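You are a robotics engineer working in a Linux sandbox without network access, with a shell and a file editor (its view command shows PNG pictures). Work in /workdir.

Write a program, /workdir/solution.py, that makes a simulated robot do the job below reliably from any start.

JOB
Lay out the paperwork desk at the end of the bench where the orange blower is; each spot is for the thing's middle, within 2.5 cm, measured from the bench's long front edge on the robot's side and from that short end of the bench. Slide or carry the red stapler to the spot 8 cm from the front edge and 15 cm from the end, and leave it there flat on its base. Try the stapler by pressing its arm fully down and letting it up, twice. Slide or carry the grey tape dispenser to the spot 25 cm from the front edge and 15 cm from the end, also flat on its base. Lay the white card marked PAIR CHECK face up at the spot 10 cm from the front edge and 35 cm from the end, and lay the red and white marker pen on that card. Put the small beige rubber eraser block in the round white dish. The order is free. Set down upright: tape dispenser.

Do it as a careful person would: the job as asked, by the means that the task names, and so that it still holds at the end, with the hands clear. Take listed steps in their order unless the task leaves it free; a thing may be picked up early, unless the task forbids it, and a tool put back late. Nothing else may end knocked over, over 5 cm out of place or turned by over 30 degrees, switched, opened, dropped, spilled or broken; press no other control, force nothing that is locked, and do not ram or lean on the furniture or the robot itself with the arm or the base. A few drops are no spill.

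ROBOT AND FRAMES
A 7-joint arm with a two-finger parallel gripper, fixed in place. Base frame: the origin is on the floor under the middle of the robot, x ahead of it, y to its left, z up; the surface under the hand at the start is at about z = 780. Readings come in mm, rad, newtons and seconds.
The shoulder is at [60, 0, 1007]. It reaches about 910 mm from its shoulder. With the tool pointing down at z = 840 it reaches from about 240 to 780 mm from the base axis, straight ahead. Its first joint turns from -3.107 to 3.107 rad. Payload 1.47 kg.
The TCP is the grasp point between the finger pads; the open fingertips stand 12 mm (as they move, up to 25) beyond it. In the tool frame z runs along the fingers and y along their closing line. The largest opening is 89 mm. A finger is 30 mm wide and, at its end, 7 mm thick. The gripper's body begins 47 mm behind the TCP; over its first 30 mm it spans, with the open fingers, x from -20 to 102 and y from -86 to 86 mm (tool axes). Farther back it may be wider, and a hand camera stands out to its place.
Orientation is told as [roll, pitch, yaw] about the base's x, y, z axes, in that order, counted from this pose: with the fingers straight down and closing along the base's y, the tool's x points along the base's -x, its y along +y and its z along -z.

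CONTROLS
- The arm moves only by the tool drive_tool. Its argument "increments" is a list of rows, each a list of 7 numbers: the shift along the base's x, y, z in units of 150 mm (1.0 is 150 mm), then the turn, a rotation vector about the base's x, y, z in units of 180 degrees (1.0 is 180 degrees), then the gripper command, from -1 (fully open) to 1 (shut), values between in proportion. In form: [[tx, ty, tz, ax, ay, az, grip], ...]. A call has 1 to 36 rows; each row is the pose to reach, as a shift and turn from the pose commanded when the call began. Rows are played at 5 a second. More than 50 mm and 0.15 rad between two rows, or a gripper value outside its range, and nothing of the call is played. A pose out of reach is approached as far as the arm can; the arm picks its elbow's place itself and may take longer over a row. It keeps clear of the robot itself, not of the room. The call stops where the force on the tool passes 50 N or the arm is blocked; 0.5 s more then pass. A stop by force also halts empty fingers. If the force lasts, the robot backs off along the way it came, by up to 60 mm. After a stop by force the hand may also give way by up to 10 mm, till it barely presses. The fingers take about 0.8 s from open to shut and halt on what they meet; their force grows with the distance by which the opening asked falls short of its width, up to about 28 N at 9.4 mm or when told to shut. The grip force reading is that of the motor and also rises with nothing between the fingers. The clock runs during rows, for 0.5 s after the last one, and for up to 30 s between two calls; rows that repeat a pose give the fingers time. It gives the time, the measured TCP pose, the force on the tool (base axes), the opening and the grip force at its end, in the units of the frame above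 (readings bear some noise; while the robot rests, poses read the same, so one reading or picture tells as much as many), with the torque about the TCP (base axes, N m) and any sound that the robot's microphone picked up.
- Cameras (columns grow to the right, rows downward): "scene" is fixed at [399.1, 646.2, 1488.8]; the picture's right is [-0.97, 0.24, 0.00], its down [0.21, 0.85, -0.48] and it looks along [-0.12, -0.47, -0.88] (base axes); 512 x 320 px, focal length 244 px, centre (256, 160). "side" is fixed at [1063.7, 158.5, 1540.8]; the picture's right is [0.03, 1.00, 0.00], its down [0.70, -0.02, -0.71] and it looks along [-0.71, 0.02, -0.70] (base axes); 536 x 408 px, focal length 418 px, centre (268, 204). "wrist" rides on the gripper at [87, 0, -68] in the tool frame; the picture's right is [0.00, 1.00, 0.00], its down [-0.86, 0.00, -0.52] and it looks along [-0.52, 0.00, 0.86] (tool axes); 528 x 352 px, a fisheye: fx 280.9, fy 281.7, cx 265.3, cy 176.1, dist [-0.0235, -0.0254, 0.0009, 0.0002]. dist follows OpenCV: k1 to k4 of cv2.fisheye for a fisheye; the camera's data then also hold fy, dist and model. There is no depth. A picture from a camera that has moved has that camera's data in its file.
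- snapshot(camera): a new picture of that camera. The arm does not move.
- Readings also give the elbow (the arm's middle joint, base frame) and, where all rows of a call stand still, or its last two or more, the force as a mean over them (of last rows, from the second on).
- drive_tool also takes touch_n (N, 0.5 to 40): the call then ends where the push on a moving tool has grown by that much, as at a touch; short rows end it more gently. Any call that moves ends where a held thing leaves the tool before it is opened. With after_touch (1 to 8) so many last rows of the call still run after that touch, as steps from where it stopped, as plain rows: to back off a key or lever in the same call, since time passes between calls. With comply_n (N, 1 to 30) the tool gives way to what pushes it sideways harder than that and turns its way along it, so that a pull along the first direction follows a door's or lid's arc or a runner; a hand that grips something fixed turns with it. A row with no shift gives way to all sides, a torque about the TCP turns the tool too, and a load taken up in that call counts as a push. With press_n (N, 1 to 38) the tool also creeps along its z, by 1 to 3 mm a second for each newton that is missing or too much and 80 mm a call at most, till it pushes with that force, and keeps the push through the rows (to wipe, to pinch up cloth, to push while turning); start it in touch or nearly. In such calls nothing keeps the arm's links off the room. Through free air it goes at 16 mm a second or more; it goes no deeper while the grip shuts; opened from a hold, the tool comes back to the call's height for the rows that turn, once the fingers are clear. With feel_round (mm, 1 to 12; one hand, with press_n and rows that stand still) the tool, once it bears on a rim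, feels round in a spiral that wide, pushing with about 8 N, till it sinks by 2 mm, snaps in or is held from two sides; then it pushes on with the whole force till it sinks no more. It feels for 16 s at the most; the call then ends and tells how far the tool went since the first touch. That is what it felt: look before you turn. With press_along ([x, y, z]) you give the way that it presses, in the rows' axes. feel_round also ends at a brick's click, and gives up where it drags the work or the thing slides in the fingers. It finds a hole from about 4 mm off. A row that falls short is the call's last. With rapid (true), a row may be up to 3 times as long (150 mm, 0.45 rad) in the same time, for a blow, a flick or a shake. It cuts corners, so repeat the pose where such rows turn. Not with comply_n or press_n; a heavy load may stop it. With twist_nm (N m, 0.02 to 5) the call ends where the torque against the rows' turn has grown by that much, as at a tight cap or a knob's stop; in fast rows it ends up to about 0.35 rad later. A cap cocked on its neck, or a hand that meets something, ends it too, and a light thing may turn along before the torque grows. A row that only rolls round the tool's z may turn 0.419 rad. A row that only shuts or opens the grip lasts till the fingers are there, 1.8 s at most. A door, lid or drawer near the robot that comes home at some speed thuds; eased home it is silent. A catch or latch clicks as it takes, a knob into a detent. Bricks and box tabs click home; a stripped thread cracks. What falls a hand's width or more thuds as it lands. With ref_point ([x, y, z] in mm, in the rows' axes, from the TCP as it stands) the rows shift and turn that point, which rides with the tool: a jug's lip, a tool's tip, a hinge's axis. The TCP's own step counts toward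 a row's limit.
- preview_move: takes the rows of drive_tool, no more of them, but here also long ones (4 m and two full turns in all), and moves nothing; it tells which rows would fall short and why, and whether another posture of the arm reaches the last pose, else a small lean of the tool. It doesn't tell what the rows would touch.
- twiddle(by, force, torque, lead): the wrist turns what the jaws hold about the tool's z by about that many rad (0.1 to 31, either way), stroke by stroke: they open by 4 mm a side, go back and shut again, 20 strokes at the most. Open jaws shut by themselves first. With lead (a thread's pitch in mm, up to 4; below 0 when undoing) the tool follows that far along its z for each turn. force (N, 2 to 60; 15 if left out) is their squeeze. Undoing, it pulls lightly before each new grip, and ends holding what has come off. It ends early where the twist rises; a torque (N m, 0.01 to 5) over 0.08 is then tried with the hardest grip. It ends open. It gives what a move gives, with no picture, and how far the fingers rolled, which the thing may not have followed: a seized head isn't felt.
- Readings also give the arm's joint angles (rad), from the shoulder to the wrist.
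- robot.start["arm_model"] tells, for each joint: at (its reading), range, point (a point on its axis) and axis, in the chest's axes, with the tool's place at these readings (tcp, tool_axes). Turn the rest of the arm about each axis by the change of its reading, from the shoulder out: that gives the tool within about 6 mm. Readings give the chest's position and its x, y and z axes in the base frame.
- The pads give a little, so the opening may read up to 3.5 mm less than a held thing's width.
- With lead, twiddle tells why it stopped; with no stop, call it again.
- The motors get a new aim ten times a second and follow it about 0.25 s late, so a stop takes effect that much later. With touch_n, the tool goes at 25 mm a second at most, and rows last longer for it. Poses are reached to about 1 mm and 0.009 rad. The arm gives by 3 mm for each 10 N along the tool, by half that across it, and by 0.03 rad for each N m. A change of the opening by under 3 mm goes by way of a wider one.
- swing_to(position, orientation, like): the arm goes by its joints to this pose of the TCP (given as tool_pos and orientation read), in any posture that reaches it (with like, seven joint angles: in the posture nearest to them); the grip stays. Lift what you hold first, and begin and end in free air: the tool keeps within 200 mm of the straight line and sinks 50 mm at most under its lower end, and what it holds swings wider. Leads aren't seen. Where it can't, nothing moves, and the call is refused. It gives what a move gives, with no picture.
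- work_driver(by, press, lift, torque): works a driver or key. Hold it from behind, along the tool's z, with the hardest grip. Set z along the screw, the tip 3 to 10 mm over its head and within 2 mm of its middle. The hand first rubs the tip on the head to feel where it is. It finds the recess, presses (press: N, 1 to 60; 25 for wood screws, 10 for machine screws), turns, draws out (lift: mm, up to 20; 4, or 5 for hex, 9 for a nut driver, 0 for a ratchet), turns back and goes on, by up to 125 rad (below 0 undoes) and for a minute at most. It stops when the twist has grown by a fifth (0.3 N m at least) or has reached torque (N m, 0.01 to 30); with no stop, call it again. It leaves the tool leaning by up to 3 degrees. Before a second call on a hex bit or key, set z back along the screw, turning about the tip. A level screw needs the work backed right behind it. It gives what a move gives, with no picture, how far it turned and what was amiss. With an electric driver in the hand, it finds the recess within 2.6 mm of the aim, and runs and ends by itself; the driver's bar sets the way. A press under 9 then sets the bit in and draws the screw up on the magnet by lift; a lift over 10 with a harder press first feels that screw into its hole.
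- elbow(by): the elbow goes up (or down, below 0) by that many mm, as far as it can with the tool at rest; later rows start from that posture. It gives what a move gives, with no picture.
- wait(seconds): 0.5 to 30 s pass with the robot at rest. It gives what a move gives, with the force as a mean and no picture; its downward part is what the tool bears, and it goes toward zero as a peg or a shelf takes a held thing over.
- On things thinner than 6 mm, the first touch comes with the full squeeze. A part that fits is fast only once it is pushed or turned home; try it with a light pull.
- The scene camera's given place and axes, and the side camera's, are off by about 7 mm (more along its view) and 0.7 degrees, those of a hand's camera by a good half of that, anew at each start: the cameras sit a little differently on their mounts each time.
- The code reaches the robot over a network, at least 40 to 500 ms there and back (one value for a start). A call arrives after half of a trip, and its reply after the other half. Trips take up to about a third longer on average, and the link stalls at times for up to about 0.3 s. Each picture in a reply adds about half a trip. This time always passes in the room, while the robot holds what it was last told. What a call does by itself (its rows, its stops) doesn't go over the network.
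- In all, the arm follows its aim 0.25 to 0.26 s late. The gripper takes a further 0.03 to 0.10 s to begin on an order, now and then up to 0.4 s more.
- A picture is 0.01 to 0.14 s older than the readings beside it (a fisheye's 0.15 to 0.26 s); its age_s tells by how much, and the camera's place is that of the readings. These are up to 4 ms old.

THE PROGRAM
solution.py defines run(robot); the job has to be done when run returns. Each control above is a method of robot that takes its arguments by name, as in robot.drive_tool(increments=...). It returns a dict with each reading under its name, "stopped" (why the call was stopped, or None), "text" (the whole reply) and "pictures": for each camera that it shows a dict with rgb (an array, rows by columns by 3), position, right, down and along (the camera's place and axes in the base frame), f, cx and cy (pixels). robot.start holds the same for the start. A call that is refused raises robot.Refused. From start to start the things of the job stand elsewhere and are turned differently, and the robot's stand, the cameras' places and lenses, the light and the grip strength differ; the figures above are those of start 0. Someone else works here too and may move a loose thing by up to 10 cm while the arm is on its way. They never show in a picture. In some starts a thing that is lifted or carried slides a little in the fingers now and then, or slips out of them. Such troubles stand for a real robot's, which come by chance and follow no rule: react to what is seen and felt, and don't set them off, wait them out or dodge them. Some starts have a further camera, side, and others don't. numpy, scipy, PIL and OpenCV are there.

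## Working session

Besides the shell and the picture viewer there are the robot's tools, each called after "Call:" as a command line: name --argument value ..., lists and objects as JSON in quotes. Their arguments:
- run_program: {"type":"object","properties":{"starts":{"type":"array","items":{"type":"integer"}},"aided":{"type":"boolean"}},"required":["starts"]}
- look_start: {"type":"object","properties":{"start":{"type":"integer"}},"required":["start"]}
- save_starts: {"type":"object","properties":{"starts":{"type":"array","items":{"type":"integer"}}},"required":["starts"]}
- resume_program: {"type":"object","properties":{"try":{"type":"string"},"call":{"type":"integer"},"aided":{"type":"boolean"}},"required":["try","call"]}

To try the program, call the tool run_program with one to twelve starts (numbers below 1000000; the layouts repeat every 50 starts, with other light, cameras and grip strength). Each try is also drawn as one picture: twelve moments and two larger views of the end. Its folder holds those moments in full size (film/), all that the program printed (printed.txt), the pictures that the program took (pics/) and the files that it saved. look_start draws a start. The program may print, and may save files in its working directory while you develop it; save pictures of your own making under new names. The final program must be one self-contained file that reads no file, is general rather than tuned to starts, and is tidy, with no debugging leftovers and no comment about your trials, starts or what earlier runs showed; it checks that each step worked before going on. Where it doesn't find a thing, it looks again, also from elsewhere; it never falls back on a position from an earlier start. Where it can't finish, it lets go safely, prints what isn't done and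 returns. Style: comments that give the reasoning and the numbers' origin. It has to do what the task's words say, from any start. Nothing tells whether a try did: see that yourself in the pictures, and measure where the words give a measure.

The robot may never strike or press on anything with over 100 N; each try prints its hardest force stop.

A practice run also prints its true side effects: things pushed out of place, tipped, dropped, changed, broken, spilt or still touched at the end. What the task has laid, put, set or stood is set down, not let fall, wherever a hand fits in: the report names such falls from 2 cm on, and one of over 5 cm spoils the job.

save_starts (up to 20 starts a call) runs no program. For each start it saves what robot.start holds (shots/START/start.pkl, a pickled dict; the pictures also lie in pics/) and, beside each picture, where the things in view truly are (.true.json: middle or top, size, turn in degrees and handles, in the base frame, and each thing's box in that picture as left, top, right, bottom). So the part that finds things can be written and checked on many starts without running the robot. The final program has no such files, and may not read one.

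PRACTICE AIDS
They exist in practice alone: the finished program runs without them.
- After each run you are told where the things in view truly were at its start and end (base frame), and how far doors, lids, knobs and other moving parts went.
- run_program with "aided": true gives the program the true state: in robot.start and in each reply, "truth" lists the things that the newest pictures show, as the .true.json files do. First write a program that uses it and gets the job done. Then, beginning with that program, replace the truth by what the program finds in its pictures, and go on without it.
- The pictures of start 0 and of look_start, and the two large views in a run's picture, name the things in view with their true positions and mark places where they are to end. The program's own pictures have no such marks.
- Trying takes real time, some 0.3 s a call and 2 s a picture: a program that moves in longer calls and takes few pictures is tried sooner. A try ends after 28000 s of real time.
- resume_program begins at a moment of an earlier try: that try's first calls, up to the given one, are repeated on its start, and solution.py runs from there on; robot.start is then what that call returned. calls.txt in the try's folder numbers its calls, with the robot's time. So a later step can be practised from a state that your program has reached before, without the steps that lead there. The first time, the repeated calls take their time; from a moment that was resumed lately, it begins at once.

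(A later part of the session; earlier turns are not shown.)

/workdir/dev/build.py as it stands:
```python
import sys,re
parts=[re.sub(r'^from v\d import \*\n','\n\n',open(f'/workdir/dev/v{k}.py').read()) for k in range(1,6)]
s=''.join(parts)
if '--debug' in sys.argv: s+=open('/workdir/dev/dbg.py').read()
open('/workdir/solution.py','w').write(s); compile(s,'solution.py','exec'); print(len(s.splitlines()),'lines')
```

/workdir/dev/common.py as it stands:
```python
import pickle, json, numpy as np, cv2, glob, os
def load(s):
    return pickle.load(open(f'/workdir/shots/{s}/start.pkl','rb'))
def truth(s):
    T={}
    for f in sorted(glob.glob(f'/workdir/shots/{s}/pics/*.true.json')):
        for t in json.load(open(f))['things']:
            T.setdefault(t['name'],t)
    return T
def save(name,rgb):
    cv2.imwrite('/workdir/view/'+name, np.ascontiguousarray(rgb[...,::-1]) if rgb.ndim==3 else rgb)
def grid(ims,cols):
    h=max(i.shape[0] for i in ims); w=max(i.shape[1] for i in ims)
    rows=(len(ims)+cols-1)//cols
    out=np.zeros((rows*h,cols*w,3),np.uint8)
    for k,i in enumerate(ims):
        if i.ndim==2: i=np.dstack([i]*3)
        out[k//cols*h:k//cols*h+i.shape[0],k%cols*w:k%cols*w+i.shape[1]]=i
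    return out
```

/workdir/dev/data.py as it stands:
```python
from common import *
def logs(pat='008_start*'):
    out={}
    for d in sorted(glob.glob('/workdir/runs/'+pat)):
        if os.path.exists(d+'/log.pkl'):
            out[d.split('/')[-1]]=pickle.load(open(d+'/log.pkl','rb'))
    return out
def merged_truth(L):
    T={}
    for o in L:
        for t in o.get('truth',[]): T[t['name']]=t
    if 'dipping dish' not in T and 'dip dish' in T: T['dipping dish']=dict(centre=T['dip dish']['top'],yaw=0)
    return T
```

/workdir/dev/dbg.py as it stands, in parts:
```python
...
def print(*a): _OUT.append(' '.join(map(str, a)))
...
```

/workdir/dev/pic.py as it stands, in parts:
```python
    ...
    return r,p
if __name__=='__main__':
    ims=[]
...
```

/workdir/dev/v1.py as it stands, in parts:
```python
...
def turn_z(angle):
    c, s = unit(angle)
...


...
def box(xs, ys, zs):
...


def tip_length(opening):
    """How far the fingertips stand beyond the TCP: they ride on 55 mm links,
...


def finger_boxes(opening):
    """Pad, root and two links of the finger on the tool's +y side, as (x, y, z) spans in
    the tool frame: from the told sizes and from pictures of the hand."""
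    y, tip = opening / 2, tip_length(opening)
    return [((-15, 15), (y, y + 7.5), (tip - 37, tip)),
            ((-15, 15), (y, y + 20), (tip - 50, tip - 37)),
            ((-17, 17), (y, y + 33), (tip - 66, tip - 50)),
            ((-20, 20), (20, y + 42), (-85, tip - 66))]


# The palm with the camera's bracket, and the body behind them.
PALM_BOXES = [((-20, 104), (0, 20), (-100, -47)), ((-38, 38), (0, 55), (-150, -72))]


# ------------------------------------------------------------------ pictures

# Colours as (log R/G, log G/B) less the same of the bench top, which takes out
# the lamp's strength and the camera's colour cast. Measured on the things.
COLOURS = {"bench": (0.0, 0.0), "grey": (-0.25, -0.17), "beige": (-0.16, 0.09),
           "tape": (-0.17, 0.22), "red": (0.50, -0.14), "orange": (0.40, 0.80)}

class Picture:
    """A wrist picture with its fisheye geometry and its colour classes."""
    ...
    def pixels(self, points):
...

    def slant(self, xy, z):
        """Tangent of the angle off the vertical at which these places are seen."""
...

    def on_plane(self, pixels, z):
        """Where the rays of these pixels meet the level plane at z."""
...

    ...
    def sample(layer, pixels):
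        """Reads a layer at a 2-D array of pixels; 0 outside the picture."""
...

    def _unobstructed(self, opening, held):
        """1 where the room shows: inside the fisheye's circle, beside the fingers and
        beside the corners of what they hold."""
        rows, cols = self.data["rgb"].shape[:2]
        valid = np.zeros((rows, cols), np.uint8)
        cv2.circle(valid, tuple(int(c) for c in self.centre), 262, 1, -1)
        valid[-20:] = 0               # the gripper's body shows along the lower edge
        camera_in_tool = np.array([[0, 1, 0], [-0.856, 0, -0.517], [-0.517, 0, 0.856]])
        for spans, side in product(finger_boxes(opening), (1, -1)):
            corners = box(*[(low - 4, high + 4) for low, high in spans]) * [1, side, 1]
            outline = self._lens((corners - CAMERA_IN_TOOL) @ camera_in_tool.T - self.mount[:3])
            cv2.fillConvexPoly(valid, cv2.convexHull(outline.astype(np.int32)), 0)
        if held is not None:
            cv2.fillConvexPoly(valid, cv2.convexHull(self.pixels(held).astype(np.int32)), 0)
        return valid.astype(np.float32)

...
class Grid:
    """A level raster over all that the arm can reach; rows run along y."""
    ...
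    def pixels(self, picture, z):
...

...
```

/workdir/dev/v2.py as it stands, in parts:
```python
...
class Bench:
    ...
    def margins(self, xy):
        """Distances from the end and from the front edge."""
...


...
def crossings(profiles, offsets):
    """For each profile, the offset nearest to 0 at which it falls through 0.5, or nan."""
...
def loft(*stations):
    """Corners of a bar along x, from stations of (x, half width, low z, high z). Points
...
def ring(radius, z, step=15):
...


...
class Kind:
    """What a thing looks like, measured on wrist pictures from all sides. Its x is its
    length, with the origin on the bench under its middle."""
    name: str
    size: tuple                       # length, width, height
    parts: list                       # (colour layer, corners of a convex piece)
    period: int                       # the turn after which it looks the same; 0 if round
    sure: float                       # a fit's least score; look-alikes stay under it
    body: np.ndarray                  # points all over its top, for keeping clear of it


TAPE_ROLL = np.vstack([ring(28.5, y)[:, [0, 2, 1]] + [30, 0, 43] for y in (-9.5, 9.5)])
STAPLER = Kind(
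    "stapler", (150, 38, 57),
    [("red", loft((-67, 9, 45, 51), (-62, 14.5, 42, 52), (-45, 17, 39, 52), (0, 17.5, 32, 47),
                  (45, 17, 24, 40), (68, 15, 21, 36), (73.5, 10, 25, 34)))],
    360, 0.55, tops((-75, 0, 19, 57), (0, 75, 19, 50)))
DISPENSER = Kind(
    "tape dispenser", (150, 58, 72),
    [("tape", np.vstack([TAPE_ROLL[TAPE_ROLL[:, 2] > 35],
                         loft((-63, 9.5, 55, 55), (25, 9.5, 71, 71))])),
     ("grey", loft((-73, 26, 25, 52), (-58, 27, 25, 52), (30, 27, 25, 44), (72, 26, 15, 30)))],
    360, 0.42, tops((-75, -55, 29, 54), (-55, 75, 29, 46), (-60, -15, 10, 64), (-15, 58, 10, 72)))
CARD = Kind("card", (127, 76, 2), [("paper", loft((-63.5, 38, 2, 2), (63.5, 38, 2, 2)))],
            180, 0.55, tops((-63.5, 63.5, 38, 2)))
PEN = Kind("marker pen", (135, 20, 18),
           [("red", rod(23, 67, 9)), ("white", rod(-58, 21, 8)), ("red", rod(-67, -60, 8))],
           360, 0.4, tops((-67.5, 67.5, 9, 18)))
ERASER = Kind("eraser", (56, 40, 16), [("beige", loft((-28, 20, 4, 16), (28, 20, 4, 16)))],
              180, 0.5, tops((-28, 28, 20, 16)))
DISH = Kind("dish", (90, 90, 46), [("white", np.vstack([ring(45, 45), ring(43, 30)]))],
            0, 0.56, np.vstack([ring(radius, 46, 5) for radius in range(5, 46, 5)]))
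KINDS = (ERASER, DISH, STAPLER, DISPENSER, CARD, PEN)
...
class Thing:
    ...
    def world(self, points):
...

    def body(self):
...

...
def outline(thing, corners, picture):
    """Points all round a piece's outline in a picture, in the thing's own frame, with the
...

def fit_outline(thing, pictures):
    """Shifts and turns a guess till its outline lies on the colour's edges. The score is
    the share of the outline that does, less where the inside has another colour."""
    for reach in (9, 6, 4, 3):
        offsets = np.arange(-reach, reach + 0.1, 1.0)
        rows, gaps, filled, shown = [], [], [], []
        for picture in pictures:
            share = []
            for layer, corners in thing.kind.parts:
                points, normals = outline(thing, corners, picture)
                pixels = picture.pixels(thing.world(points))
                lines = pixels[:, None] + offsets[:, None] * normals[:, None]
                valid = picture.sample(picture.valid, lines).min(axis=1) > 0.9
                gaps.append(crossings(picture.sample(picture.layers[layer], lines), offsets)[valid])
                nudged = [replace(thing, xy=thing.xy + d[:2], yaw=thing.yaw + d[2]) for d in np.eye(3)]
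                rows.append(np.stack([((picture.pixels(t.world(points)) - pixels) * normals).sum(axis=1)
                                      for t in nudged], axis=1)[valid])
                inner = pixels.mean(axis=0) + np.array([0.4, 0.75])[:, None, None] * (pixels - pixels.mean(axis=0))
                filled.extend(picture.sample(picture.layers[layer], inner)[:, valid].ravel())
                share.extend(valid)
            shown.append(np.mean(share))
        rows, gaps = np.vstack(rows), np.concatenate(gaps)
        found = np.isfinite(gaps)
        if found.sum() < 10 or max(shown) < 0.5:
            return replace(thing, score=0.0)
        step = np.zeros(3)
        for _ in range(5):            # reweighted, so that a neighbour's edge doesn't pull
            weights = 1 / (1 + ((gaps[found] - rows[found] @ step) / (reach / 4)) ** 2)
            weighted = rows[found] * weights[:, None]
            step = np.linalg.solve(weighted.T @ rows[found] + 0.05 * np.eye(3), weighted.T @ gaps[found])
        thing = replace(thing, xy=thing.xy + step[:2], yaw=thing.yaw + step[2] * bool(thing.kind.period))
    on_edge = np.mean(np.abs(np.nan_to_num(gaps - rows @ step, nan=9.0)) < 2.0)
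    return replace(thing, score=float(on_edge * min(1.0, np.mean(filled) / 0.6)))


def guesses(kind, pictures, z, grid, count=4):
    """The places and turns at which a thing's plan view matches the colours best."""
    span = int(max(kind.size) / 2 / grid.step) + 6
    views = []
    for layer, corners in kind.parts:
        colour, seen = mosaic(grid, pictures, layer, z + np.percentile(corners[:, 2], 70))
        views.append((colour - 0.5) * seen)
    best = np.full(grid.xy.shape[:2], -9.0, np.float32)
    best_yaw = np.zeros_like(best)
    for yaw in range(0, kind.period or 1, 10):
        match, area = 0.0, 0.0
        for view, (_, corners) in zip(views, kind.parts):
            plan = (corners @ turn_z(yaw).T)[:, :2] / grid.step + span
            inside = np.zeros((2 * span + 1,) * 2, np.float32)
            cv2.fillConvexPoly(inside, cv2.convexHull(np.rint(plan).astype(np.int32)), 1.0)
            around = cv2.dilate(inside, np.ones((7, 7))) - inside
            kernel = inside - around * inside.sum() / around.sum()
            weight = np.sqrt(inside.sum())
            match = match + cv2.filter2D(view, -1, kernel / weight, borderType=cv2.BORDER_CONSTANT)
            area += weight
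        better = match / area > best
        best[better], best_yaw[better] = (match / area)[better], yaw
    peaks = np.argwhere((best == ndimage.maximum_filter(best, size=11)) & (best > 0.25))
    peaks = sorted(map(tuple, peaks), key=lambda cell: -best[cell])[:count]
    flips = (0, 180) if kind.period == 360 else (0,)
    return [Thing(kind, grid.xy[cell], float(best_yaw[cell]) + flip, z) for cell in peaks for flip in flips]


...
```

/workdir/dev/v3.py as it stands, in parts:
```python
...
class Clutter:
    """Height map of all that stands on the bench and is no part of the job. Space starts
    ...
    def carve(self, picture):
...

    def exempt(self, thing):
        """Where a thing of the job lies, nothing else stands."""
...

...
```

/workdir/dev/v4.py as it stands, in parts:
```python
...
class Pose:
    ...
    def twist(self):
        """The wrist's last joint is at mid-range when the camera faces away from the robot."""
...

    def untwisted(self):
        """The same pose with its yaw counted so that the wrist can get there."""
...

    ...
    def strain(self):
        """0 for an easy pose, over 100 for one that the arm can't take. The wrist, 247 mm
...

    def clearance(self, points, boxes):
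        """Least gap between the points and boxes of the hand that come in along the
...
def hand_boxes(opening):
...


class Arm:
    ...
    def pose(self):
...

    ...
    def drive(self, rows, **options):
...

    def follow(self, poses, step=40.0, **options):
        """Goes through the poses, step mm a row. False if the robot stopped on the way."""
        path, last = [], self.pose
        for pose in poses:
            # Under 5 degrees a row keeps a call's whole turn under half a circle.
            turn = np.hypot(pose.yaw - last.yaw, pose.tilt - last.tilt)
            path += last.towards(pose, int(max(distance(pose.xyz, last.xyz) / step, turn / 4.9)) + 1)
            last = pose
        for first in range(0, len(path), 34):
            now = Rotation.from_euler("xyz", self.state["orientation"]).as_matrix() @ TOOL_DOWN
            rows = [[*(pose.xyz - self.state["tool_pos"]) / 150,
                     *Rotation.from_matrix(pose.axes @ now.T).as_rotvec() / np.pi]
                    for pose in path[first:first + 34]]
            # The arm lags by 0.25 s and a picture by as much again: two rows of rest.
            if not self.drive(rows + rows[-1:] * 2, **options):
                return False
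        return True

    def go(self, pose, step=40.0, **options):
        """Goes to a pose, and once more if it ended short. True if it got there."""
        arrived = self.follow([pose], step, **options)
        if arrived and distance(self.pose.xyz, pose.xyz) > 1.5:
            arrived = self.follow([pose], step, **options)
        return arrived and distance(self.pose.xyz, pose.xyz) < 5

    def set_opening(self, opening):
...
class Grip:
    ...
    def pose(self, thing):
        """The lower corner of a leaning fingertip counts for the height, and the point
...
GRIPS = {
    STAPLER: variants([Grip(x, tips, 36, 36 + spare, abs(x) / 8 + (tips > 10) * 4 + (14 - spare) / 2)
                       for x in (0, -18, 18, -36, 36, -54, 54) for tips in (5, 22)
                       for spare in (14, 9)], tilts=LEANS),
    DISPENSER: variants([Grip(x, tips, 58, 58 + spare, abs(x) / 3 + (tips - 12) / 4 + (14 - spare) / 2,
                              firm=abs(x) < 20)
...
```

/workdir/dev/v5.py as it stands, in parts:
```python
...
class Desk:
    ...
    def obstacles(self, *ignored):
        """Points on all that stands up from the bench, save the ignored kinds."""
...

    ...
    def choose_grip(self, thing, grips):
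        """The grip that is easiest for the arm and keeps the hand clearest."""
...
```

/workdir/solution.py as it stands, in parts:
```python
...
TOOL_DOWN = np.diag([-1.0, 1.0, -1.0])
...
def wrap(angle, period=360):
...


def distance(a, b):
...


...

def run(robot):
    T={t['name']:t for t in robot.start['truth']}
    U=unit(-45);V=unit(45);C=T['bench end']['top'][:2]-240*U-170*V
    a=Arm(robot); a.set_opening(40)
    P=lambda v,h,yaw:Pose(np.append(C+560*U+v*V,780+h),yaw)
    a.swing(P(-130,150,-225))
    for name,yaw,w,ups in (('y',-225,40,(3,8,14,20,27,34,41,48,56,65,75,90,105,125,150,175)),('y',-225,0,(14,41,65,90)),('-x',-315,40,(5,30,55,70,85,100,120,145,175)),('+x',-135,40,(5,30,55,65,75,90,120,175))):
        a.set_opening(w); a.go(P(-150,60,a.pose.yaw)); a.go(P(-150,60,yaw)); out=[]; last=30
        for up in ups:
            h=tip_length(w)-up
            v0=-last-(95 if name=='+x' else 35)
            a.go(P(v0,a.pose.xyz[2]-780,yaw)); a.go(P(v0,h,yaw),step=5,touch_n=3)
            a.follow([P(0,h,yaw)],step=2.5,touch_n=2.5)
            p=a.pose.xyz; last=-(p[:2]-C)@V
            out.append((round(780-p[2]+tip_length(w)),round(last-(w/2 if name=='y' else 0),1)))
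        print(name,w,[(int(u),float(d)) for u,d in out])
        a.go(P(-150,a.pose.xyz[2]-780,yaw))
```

Call:
run_program --starts '[0]' --aided true

```text
start 0: the program crashed; ended at 171 s after 80 calls; force stops 0; side effects: none; picture: runs/011_start0/film.png
truly, at the start (base frame, mm): stapler middle [645.0, -48.0, 796.0], turned -45.0 degrees; bench end top [325.0, 340.0, 780.0], turned -45.0 degrees; stapler arm middle [646.0, -49.0, 821.0], turned to -0.0 degrees (shut 0.0, open 9.0); tape dispenser middle [682.0, 26.0, 816.0], turned -45.0 degrees; check card middle [523.0, 156.0, 781.0], turned -45.0 degrees; marker pen middle [473.0, 291.0, 789.0], turned 115.0 degrees; crepe eraser middle [343.0, 439.0, 788.0], turned 1.0 degrees; dip dish top [287.0, 549.0, 788.0], turned -40.0 degrees; dipping dish middle [287.0, 549.0, 803.0], turned -40.0 degrees; parcel scale tare button middle [554.0, 314.0, 799.0], slid to -0.0 (shut 0.0, open 2.0); short end of the ankle strap middle [629.0, 235.0, 866.0]; blower switch middle [480.0, 566.0, 836.0], turned to -12.0 degrees (shut -12.0, open 12.0); heat dial middle [426.0, 617.0, 840.0], turned to -45.0 degrees (shut -45.0, open 45.0); parcel scale middle [576.0, 414.0, 789.0], turned -45.0 degrees
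truly, at the end (base frame, mm): stapler middle [645.0, -48.0, 796.0], turned -45.0 degrees; bench end top [325.0, 340.0, 780.0], turned -45.0 degrees; stapler arm middle [646.0, -49.0, 821.0], turned to -0.0 degrees (shut 0.0, open 9.0); tape dispenser middle [682.0, 26.0, 816.0], turned -45.0 degrees; check card middle [523.0, 156.0, 781.0], turned -45.0 degrees; marker pen middle [473.0, 291.0, 789.0], turned 115.0 degrees; crepe eraser middle [343.0, 439.0, 788.0], turned 1.0 degrees; dip dish top [287.0, 549.0, 788.0], turned -40.0 degrees
truly, parts that move: stapler arm turns from 0 (shut) to 9 (open) degrees: -0 at the start, -0 to -0 on the way, -0 at the end; parcel scale tare button slides from 0 (shut) to 2 (open) mm: -0 at the start, -0 to -0 on the way, -0 at the end; blower switch turns from -12 (shut) to 12 (open) degrees: -12 at the start, -12 to -12 on the way, -12 at the end; heat dial turns from -45 (shut) to 45 (open) degrees: -45 at the start, -45 to -45 on the way, -45 at the end; silver left shoe ankle chain turns from -70 (shut) to 70 (open) degrees: 0 at the start, 0 to 0 on the way, 0 at the end; silver right shoe ankle chain turns from -70 (shut) to 70 (open) degrees: 0 at the start, 0 to 0 on the way, 0 at the end
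y 40 [(3, 7.4), (8, 7.8), (14, 14.1), (20, 14.2), (27, 14.1), (34, 14.1), (40, 14.4), (47, 21.0), (56, 29.0), (64, 41.4), (75, 49.7), (91, 49.6), (104, 50.1), (126, 36.6), (151, 29.0), (175, 27.0)]
y 0 [(14, 13.3), (41, 14.0), (62, 50.1), (90, 52.0)]
Traceback (most recent call last):
  File "solution.py", line 876, in run
    a.follow([P(0,h,yaw)],step=2.5,touch_n=2.5)
    ~~~~~~~~^^^^^^^^^^^^^^^^^^^^^^^^^^^^^^^^^^^
  File "solution.py", line 722, in follow
    if not self.drive(rows + rows[-1:] * 2, **options):
           ~~~~~~~~~~^^^^^^^^^^^^^^^^^^^^^^^^^^^^^^^^^
  File "solution.py", line 704, in drive
    self.state = self.robot.drive_tool(
                 ~~~~~~~~~~~~~~~~~~~~~^
Refused: row 1 steps farther than a row can; nothing moved
```

```bash
cd /workdir; tail -4 runs/011_start0/calls.txt | cut -c1-260; cd dev; python - <<'E'
import re
s=open('v4.py').read()
a=s.index("        for first in range(0, len(path), 34):"); b=s.index("    def go(self")
s=s[:a]+'''        for first in range(0, len(path), 34):
            part = path[first:first + 34]
            now = Rotation.from_euler("xyz", self.state["orientation"]).as_matrix() @ TOOL_DOWN
            rows = [[*(pose.xyz - self.state["tool_pos"]) / 150,
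                     *Rotation.from_matrix(pose.axes @ now.T).as_rotvec() / np.pi] for pose in part]
            # The arm lags by 0.25 s and a picture by as much again: two rows of rest.
            if not self.drive(rows + rows[-1:] * 2, **options) or not self.near(part[-1], 9):
                return False
        return True

    def near(self, pose, gap):
        now = self.pose
        return (distance(now.xyz, pose.xyz) < gap
                and np.hypot(wrap(now.yaw - pose.yaw), now.tilt - pose.tilt) < 3)

'''+s[b:]
s=s.replace('''        if arrived and distance(self.pose.xyz, pose.xyz) > 1.5:
            arrived = self.follow([pose], step, **options)
        return arrived and distance(self.pose.xyz, pose.xyz) < 5
''','''        if arrived and not self.near(pose, 1.5):
            arrived = self.follow([pose], step, **options)
        return arrived and self.near(pose, 5)
''')
open('v4.py','w').write(s)
old=open('/workdir/solution.py').read(); run=old[old.index('\ndef run(robot):'):]
run=re.sub(r"for name,yaw,w,ups in .*\n","for name,yaw,w,ups in (('+x',-135,40,(5,30,55,65,75,90,120,175)),('y',-225,72,(30,47,56,66,80,100)),('-x',-315,40,(5,30,55,70,85,100,120,145,175,200))):\n",run)
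run=run.replace("p=a.pose.xyz;","p=a.pose.xyz; (a.state['stopped'] or print(up,a.state['joint angles'],a.state['text'][-200:]));").replace('560*U','600*U').replace('P(-150','P(-130').replace("a.go(P(-130,a.pose.xyz[2]-780,yaw))","a.go(P(-130,a.pose.xyz[2]-780,yaw)); a.go(P(-130,60,yaw))")
src=''.join(re.sub(r'^from v\d import \*\n','\n\n',open(f'/workdir/dev/v{k}.py').read()) for k in range(1,5))
open('/workdir/solution.py','w').write(src+run)
E
```

```text
76 167.9 s drive_tool
77 168.8 s drive_tool
78 169.7 s drive_tool
79 170.8 s drive_tool
```

Call:
run_program --starts '[0]' --aided true

```text
start 0: the program ran to its end; ended at 260 s after 94 calls; force stops 0; side effects: none; picture: runs/012_start0/film.png
truly, at the start (base frame, mm): stapler middle [645.0, -48.0, 796.0], turned -45.0 degrees; bench end top [325.0, 340.0, 780.0], turned -45.0 degrees; stapler arm middle [646.0, -49.0, 821.0], turned to -0.0 degrees (shut 0.0, open 9.0); tape dispenser middle [682.0, 26.0, 816.0], turned -45.0 degrees; check card middle [523.0, 156.0, 781.0], turned -45.0 degrees; marker pen middle [473.0, 291.0, 789.0], turned 115.0 degrees; crepe eraser middle [343.0, 439.0, 788.0], turned 1.0 degrees; dip dish top [287.0, 549.0, 788.0], turned -40.0 degrees; dipping dish middle [287.0, 549.0, 803.0], turned -40.0 degrees; parcel scale tare button middle [554.0, 314.0, 799.0], slid to -0.0 (shut 0.0, open 2.0); short end of the ankle strap middle [629.0, 235.0, 866.0]; blower switch middle [480.0, 566.0, 836.0], turned to -12.0 degrees (shut -12.0, open 12.0); heat dial middle [426.0, 617.0, 840.0], turned to -45.0 degrees (shut -45.0, open 45.0); parcel scale middle [576.0, 414.0, 789.0], turned -45.0 degrees
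truly, at the end (base frame, mm): stapler middle [645.0, -48.0, 796.0], turned -45.0 degrees; bench end top [325.0, 340.0, 780.0], turned -45.0 degrees; stapler arm middle [646.0, -49.0, 821.0], turned to -0.0 degrees (shut 0.0, open 9.0); tape dispenser middle [682.0, 26.0, 816.0], turned -45.0 degrees; check card middle [523.0, 156.0, 781.0], turned -45.0 degrees; marker pen middle [473.0, 291.0, 789.0], turned 115.0 degrees; crepe eraser middle [343.0, 439.0, 788.0], turned 1.0 degrees; dip dish top [287.0, 549.0, 788.0], turned -40.0 degrees; short end of the ankle strap middle [693.0, 173.0, 866.0]; short end of the ankle strap middle [629.0, 235.0, 866.0]
truly, parts that move: stapler arm turns from 0 (shut) to 9 (open) degrees: -0 at the start, -0 to -0 on the way, -0 at the end; parcel scale tare button slides from 0 (shut) to 2 (open) mm: -0 at the start, -0 to -0 on the way, -0 at the end; blower switch turns from -12 (shut) to 12 (open) degrees: -12 at the start, -12 to -12 on the way, -12 at the end; heat dial turns from -45 (shut) to 45 (open) degrees: -45 at the start, -45 to -45 on the way, -45 at the end; silver right shoe ankle chain turns from -70 (shut) to 70 (open) degrees: 0 at the start, 0 to 0 on the way, 0 at the end; silver left shoe ankle chain turns from -70 (shut) to 70 (open) degrees: 0 at the start, 0 to 0 on the way, 0 at the end
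+x 40 [(5, 15.0), (31, 15.3), (55, 15.1), (65, 15.0), (75, 28.1), (90, 85.7), (120, 108.2), (176, 48.0)]
y 72 [(30, 13.9), (46, 20.7), (56, 29.5), (66, 37.1), (80, 44.9), (100, 45.0)]
-x 40 [(5, 15.2), (30, 15.3), (55, 16.1), (71, 15.8), (85, 21.7), (100, 24.3), (120, 55.0), (145, 55.1), (175, 37.1), (200, 37.8)]
```

```bash
cd /workdir/dev
python - <<'E'
s=open('v1.py').read()
a=s.index("def finger_boxes"); b=s.index("# ------------------------------------------------------------------ pictures")
s=s[:a]+'''def finger_boxes(opening):
    """The finger on the tool's +y side from its tip to its knuckle, as (x, y, z) spans in
    the tool frame. Like the palm's, the sizes were felt out against the bench's edge."""
    y, tip = opening / 2, tip_length(opening)
    return [((-15, 15), (y, y + 7.5), (tip - 9, tip)),
            ((-15, 15), (y, y + 14.3), (tip - 42, tip - 9)),
            ((-15, 15), (y, y + 22), (tip - 49, tip - 42)),
            ((-15, 15), (y, y + 31), (tip - 57, tip - 49)),
            ((-16, 16), (20, 53 + 0.8 * y), (-85, tip - 57))]


# The palm, the camera's bracket, the camera, and the round flange as two boxes.
PALM_BOXES = [((-24, 30), (0, 45), (-80, -47)),
              ((30, 88), (0, 20), (-110, -52)),
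              ((88, 108), (0, 20), (-110, -68)),
              ((-56, 56), (0, 30), (-110, -80)),
              ((-42, 42), (0, 57), (-110, -80))]


'''+s[b:]
s=s.replace("corners = box(*[(low - 4, high + 4) for low, high in spans])","corners = box(*[(low - 3, high + 3) for low, high in spans])")
open('v1.py','w').write(s)
E
cat > replay.py <<'E'
import pickle,glob
from common import *
from v5 import *
NAMES={STAPLER:'stapler',DISPENSER:'tape dispenser',CARD:'check card',PEN:'marker pen',ERASER:'crepe eraser',DISH:'dipping dish'}
def runlog(name): return pickle.load(open(f'/workdir/runs/{name}/log.pkl','rb'))
def pic(R,i): o=R['log'][i]; return Picture(o['pic'],o['at']['gripper_width'],R['log'][-1]['mount'])
def desk(name,upto):
    R=runlog(name); L=R['log']
    class F: start=L[upto]['at']
    d=Desk(F); d.mount=L[-1]['mount']; d.bench=Bench(**R['bench']); d.clutter=Clutter(d.bench,[pic(R,i) for i in range(7)])
    for i in range(7,upto+2):
        if i<=upto: d.clutter.carve(pic(R,i))
        for k in KINDS:
            if k.name in L[i]['things']: d.things[k]=Thing(k,*L[i]['things'][k.name]); d.clutter.exempt(d.things[k])
    d.dish_home=R['home']; return d
E
cat > t7.py <<'E'
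from replay import *
import sys,v2
from multiprocessing import Pool
def one(name):
    R=runlog(name); z=R['bench']['z']; B=Bench(**R['bench']); out=[]
    for i,o in enumerate(R['log']):
        if i<7 or i%STEP or o['at']['gripper_width']<80 or not o['truth']: continue
        p=pic(R,i); T={t['name']:t for t in o['truth']}
        for K in kinds:
            t=T.get(NAMES[K]); mid=p.on_plane(p.centre,z)[0]; r=p.origin[2]-z+60; g=Grid(3.0,mid-r,mid+r)
            fits=[fit_outline(q,[p]) for q in guesses(K,[p],z,g)]
            fits=[f for f in fits if B.margins(f.xy).min()>0]
            c=np.array(t['centre'][:2]) if t else np.array([1e4,1e4])
            good=max([f for f in fits if distance(f.xy,c)<12],key=lambda f:f.score,default=None)
            bad=max([f.score for f in fits if distance(f.xy,c)>(90 if max(K.size)>100 else 40)]+[0]) if t or p.slant(c,z)>0 else 0
            th=Thing(K,c,t['yaw'] if t else 0,z); vis=p.sample(p.valid,p.pixels(th.body())[None]).mean()
            out.append((K.name,name,i,bool(t and p.slant(c,z)<0.7 and vis>0.9),good.score if good else 0,distance(good.xy,c) if good else 0,bad,bool(t)))
    return out
STEP=int(sys.argv[2]); kinds=[K for K in KINDS if len(sys.argv)<4 or K.name in sys.argv[3:]]
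with Pool(2) as P: O=sum(P.map(one,[d.split('/')[-2] for d in sorted(glob.glob(f'/workdir/runs/{sys.argv[1]}/log.pkl'))]),[])
for K in kinds:
    o=[x for x in O if x[0]==K.name]; v=sorted([x for x in o if x[3]],key=lambda x:x[4]); b=sorted(o,key=lambda x:-x[6])
    print(K.name,K.sure,'n',len(v),'score pct',np.percentile([x[4] for x in v],[0,5,20,50]).round(2),'err',np.percentile([x[5] for x in v],[50,95,100]).round(1),'\n  worst',[(x[1][4:],x[2],round(x[4],2)) for x in v[:4]],'\n  false',[(x[1][4:],x[2],round(x[6],2),x[7]) for x in b[:4]])
E
time python t7.py '010*' 2
python - <<'E'
from replay import *
d=desk('010_start20',9); t=d.things[ERASER]; print(t.xy,t.yaw)
for g in GRIPS[ERASER]:
    p=g.pose(t).untwisted(); print(round(p.yaw),round(p.twist()),round(p.strain()),round(p.clearance(d.obstacles(ERASER),hand_boxes(g.opening))))
E
```

```text
eraser 0.5 n 57 score pct [0.75 0.87 0.93 0.95] err [2.1 4.6 7.1] 
  worst [('start19', 12, 0.75), ('start21', 104, 0.81), ('start11', 38, 0.87), ('start17', 26, 0.87)] 
  false [('start11', 38, 0.56, True), ('start11', 10, 0.5, True), ('start19', 32, 0.49, True), ('start21', 26, 0.48, True)]
dish 0.56 n 51 score pct [0.   0.12 0.42 0.62] err [0.8 2.  2.9] 
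  worst [('start14', 42, 0), ('start14', 56, 0), ('start19', 40, 0), ('start19', 22, 0.24)] 
  false [('start14', 28, 0.58, True), ('start11', 14, 0.52, True), ('start19', 40, 0.5, True), ('start19', 26, 0.48, True)]
stapler 0.55 n 60 score pct [0.75 0.88 0.89 0.95] err [3.  5.4 8.8] 
  worst [('start21', 66, 0.75), ('start14', 12, 0.87), ('start21', 60, 0.88), ('start21', 64, 0.88)] 
  false [('start19', 38, 0.4, True), ('start21', 70, 0.12, True), ('start14', 40, 0.1, True), ('start11', 10, 0, True)]
tape dispenser 0.42 n 64 score pct [0.39 0.46 0.48 0.58] err [ 2.2 10.1 10.3] 
  worst [('start19', 10, 0.39), ('start21', 62, 0.44), ('start21', 64, 0.45), ('start21', 92, 0.46)] 
  false [('start21', 82, 0.41, True), ('start21', 52, 0.4, True), ('start20', 42, 0.4, True), ('start21', 42, 0.37, True)]
card 0.55 n 45 score pct [0.87 0.89 0.94 0.99] err [0.7 1.5 1.7] 
  worst [('start11', 36, 0.87), ('start20', 42, 0.89), ('start14', 52, 0.89), ('start17', 50, 0.89)] 
  false [('start11', 10, 0.55, True), ('start21', 54, 0.53, True), ('start21', 10, 0.53, True), ('start19', 56, 0.53, True)]
marker pen 0.4 n 26 score pct [0.38 0.44 0.49 0.52] err [1.4 3.2 7. ] 
  worst [('start19', 50, 0.38), ('start19', 52, 0.43), ('start20', 42, 0.44), ('start17', 50, 0.46)] 
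  false [('start20', 32, 0.48, True), ('start21', 48, 0.48, True), ('start14', 32, 0.43, True), ('start14', 34, 0.43, True)]
[475.08235794 525.12460208] 145.38329969743413
-215 -82 0 -24
-35 98 0 -24
-215 -82 0 -24
-35 98 0 -24
-125 8 0 -23
-305 -172 211 -23
real	1m10.273s
user	1m48.430s
sys	0m0.461s
```

```bash
cd /workdir/dev; cat > show.py <<'E'
from replay import *
import sys
def crop(name,i,K,layers,S=3,h=50):
    R=runlog(name); p=pic(R,i); t={t['name']:t for t in R['log'][i]['truth']}[NAMES[K]]
    th=Thing(K,np.array(t['centre'][:2]),t['yaw'],R['bench']['z'])
    c=p.pixels(th.world(np.array([[0,0,K.size[2]/2]])))[0]
    S=130/np.abs(p.pixels(th.body())-c).max()
    M=np.array([[S,0,150-S*c[0]],[0,S,150-S*c[1]]]); W=lambda im:cv2.warpAffine(im,M,(300,300))
    a=W(p.data['rgb']); b=W((np.dstack([p.layers[l] for l in layers])*255).astype(np.uint8))
    for l,cs in K.parts:
        pts,_=outline(th,cs,p); q=(p.pixels(th.world(pts))@M[:,:2].T+M[:,2]).astype(np.int32)
        cv2.polylines(b,[q],True,(255,255,255) if l!='white' else (255,0,0),1)
    f=fit_outline(th,[p]); g=fit_outline(replace(th,yaw=th.yaw+180),[p])
    cv2.putText(a,f'{f.score:.2f} {distance(f.xy,th.xy):.0f} flip {g.score:.2f} {distance(g.xy,th.xy):.0f}',(2,15),0,.5,(255,255,0))
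    return np.vstack([a,b])
if __name__=='__main__':
    D=('tape','grey','white')
    save('a.png',np.hstack([crop('010_start19',10,DISPENSER,D),crop('010_start21',62,DISPENSER,D),crop('010_start21',92,DISPENSER,D),crop('010_start14',42,DISH,D),crop('010_start19',22,DISH,D)]))
E
python show.py; python - <<'E'
from replay import *
d=desk('010_start20',9); t=d.things[ERASER]; print(d.choose_grip(t,GRIPS[ERASER]))
E
grep -A12 "touched some" ../runs/010_start20/dbg.txt | grep fit | head -8
```

```text
Grip(x=0, tips=3, width=40, opening=56, cost=0.0, turn=np.float64(-360.0), tilt=0, firm=True)
    fit[8] eraser [166, 358] yaw145 s0.96 err [-0.7 -0.7] 0 z8
    fit[8] dish [111, 230] yaw0 s0.98 err [-0.2 -1. ] 0 z23
    fit[9] eraser [166, 358] yaw145 s0.96 err [-0.9 -0.9] 0 z8
    fit[9] dish [110, 232] yaw0 s0.98 err [0.1 1. ] 0 z23
    fit[10] eraser [166, 358] yaw145 s0.96 err [-0.8 -0.9] 0 z8
    fit[10] dish [110, 232] yaw0 s0.96 err [0.1 1. ] 0 z23
    fit[11] eraser [166, 358] yaw145 s0.96 err [-1.  -1.2] 0 z8
    fit[11] dish [110, 232] yaw0 s0.92 err [-0.1  0.9] 0 z23
```

View /workdir/view/a.png

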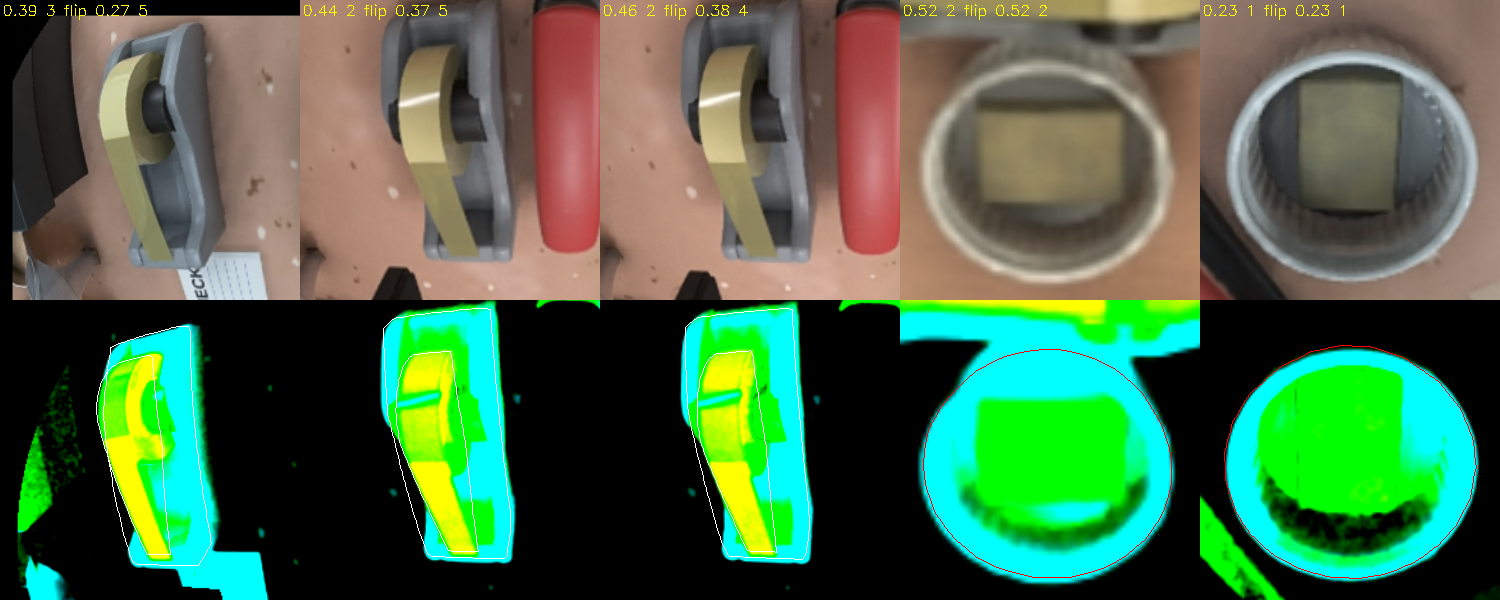

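```bash
cd /workdir/dev; python - <<'E'
s=open('v2.py').read()
s=s.replace('''    body: np.ndarray                  # points all over its top, for keeping clear of it
''','''    body: np.ndarray                  # points all over its top, for keeping clear of it
    hollow: float = 0.0               # share of its width, in the middle, of any colour
''')
s=s.replace("for radius in range(5, 46, 5)]))","for radius in range(5, 46, 5)]), hollow=0.85)")
a=s.index("def fit_outline"); b=s.index("def guesses")
s=s[:a]+'''def fit_outline(thing, pictures):
    """Shifts and turns a guess till its outline lies on the colour's edges. The score is
    the share of the outline that does, less where the inside has another colour. Stretches
    that can't show, like the white pen's on the white card, count for little."""
    depths = thing.kind.hollow + (1 - thing.kind.hollow) * np.array([0.4, 0.75])[:, None, None]
    for reach in (9, 6, 4, 3):
        offsets = np.arange(-reach, reach + 0.1, 1.0)
        nudged = [replace(thing, xy=thing.xy + d[:2], yaw=thing.yaw + d[2]) for d in np.eye(3)]
        rows, profiles, filled, shown = [], [], [], []
        for picture in pictures:
            share = []
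            for layer, corners in thing.kind.parts:
                points, normals = outline(thing, corners, picture)
                pixels = picture.pixels(thing.world(points))
                lines = pixels[:, None] + offsets[:, None] * normals[:, None]
                valid = picture.sample(picture.valid, lines).min(axis=1) > 0.9
                profiles.append(picture.sample(picture.layers[layer], lines)[valid])
                shifts = np.stack([picture.pixels(t.world(points)) - pixels for t in nudged], axis=1)
                rows.append((shifts * normals[:, None]).sum(axis=2)[valid])
                inner = pixels.mean(axis=0) + depths * (pixels - pixels.mean(axis=0))
                filled.extend(picture.sample(picture.layers[layer], inner)[:, valid].ravel())
                share.extend(valid)
            shown.append(np.mean(share))
        rows, profiles = np.vstack(rows), np.vstack(profiles)
        gaps = crossings(profiles, offsets)
        found = np.isfinite(gaps)
        if found.sum() < 10 or max(shown) < 0.5:
            return replace(thing, score=0.0)
        step = np.zeros(3)
        for _ in range(5):            # reweighted, so that a neighbour's edge doesn't pull
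            weights = 1 / (1 + ((gaps[found] - rows[found] @ step) / (reach / 4)) ** 2)
            weighted = rows[found] * weights[:, None]
            step = np.linalg.solve(weighted.T @ rows[found] + 0.05 * np.eye(3), weighted.T @ gaps[found])
        thing = replace(thing, xy=thing.xy + step[:2], yaw=thing.yaw + step[2] * bool(thing.kind.period))
    hits = np.sum(np.abs(gaps - rows @ step)[found] < 2.0)
    blended = np.sum(profiles.min(axis=1) > 0.5) if thing.kind is PEN else 0
    return replace(thing, score=hits / (len(gaps) - 0.75 * blended) * min(1.0, np.mean(filled) / 0.6))


'''+s[b:]
s=s.replace('''            plan = (corners @ turn_z(yaw).T)[:, :2] / grid.step + span
            inside = np.zeros((2 * span + 1,) * 2, np.float32)
            cv2.fillConvexPoly(inside, cv2.convexHull(np.rint(plan).astype(np.int32)), 1.0)
            around = cv2.dilate(inside, np.ones((7, 7))) - inside
''','''            plan = (corners @ turn_z(yaw).T)[:, :2] / grid.step
            inside = stencil(plan)
            around = cv2.dilate(inside, np.ones((7, 7))) - inside
            if kind.hollow:
                inside -= stencil(plan * kind.hollow)
''')
s=s.replace('''    views = []
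    for layer, corners in kind.parts:''','''
    def stencil(plan):
        hull = cv2.convexHull(np.rint(plan + span).astype(np.int32))
        return cv2.fillConvexPoly(np.zeros((2 * span + 1,) * 2, np.float32), hull, 1.0)

    views = []
    for layer, corners in kind.parts:''')
open('v2.py','w').write(s)
E
cat > t8.py <<'E'
from replay import *
import sys
from data import logs
K={'d':DISPENSER,'s':STAPLER}[sys.argv[1]]
S=[]
for d in sorted(glob.glob('/workdir/runs/0[01][09]*/log.pkl')):
    R=runlog(d.split('/')[-2]); got=[]
    for i,o in enumerate(R['log']):
        t={t['name']:t for t in o['truth'] or []}.get(NAMES[K])
        if not t or o['at']['gripper_width']<80 or t['centre'][2]>820: continue
        th=Thing(K,np.array(t['centre'][:2]),t['yaw'],R['bench']['z']); key=np.r_[o['pic']['position'][:2]-th.xy,o['at']['orientation'][2]*50]
        if np.hypot(*key[:2])>0.7*(o['pic']['position'][2]-780) or any(distance(key,g)<60 for g in got) or len(got)>=5: continue
        p=pic(R,i)
        if p.sample(p.valid,p.pixels(th.body())[None]).mean()>0.9: S.append((p,th)); got.append(key)
def disp(a):
    roll=np.vstack([ring(a[2],y)[:,[0,2,1]]+[a[0],0,a[1]] for y in (-a[3],a[3])])
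    return [("tape",roll[roll[:,2]>a[4]]),("tape",loft((a[5],a[3],a[6],a[6]),(a[7],a[3],a[8],a[8]))),
            ("grey",loft((a[9],a[10],a[11],a[12]),(-58,a[13],a[11],a[12]),(30,a[13],a[11],a[14]),(a[15],a[10],a[16],a[17])))]
def stap(a):
    st=np.array(((-67,9,45,51),(-62,14.5,42,52),(-45,17,39,52),(0,17.5,32,47),(45,17,24,40),(68,15,21,36),(73.5,10,25,34)),float)
    w=(st[:,0]+67)/140.5
    st[:,0]+=a[0]*(1-w)+a[1]*w; st[:,1]+=a[2]/2; st[:,2]+=a[3]*(1-w)+a[4]*w; st[:,3]+=a[5]*(1-w)+a[6]*w
    stap.st=st
    return [("red",loft(*st))]
f,a=(disp,np.array([30,43,28.5,9.5,25,-63,55,6,58,-73,26,25,52,27,44,72,15,30.])) if K is DISPENSER else (stap,np.zeros(7))
def J(a):
    K.parts=f(a); F=[fit_outline(th,[p]) for p,th in S]
    s=np.mean([x.score for x in F]); e=np.array([distance(x.xy,th.xy) for x,(p,th) in zip(F,S)]); return s-0.05*e.mean(),s,e.mean(),e.max()
best=J(a); print(len(S),np.round(best,2))
for step in (4,2,2,1):
    for k in range(len(a)):
        for sg in (1,-1):
            b=a.copy(); b[k]+=sg*step*(0.5 if K is DISPENSER and k in(2,3,10,13) else 1); j=J(b)
            if j[0]>best[0]+0.001: a,best=b,j; break
print(a.tolist(),np.round(best,2)); f(a)
if K is STAPLER: print(stap.st.round(1).tolist())
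E
(python t8.py d > d.txt &  python t8.py s > s.txt; wait); cat d.txt s.txt
```

```text
33 [0.46 0.56 2.14 4.55]
[28.0, 43.0, 28.5, 8.0, 29.0, -63.0, 59.0, 0.0, 66.0, -73.0, 28.0, 19.0, 56.0, 27.0, 52.0, 72.0, 9.0, 28.0] [0.64 0.71 1.46 3.34]
34 [0.84 0.97 2.5  6.4 ]
[0.0, -1.0, 0.0, 8.0, 6.0, 4.0, 3.0] [0.93 0.99 1.21 2.6 ]
[[-67.0, 9.0, 53.0, 55.0], [-62.0, 14.5, 49.9, 56.0], [-45.2, 17.0, 46.7, 55.8], [-0.5, 17.5, 39.0, 50.5], [44.2, 17.0, 30.4, 43.2], [67.0, 15.0, 27.1, 39.0], [72.5, 10.0, 31.0, 37.0]]
```

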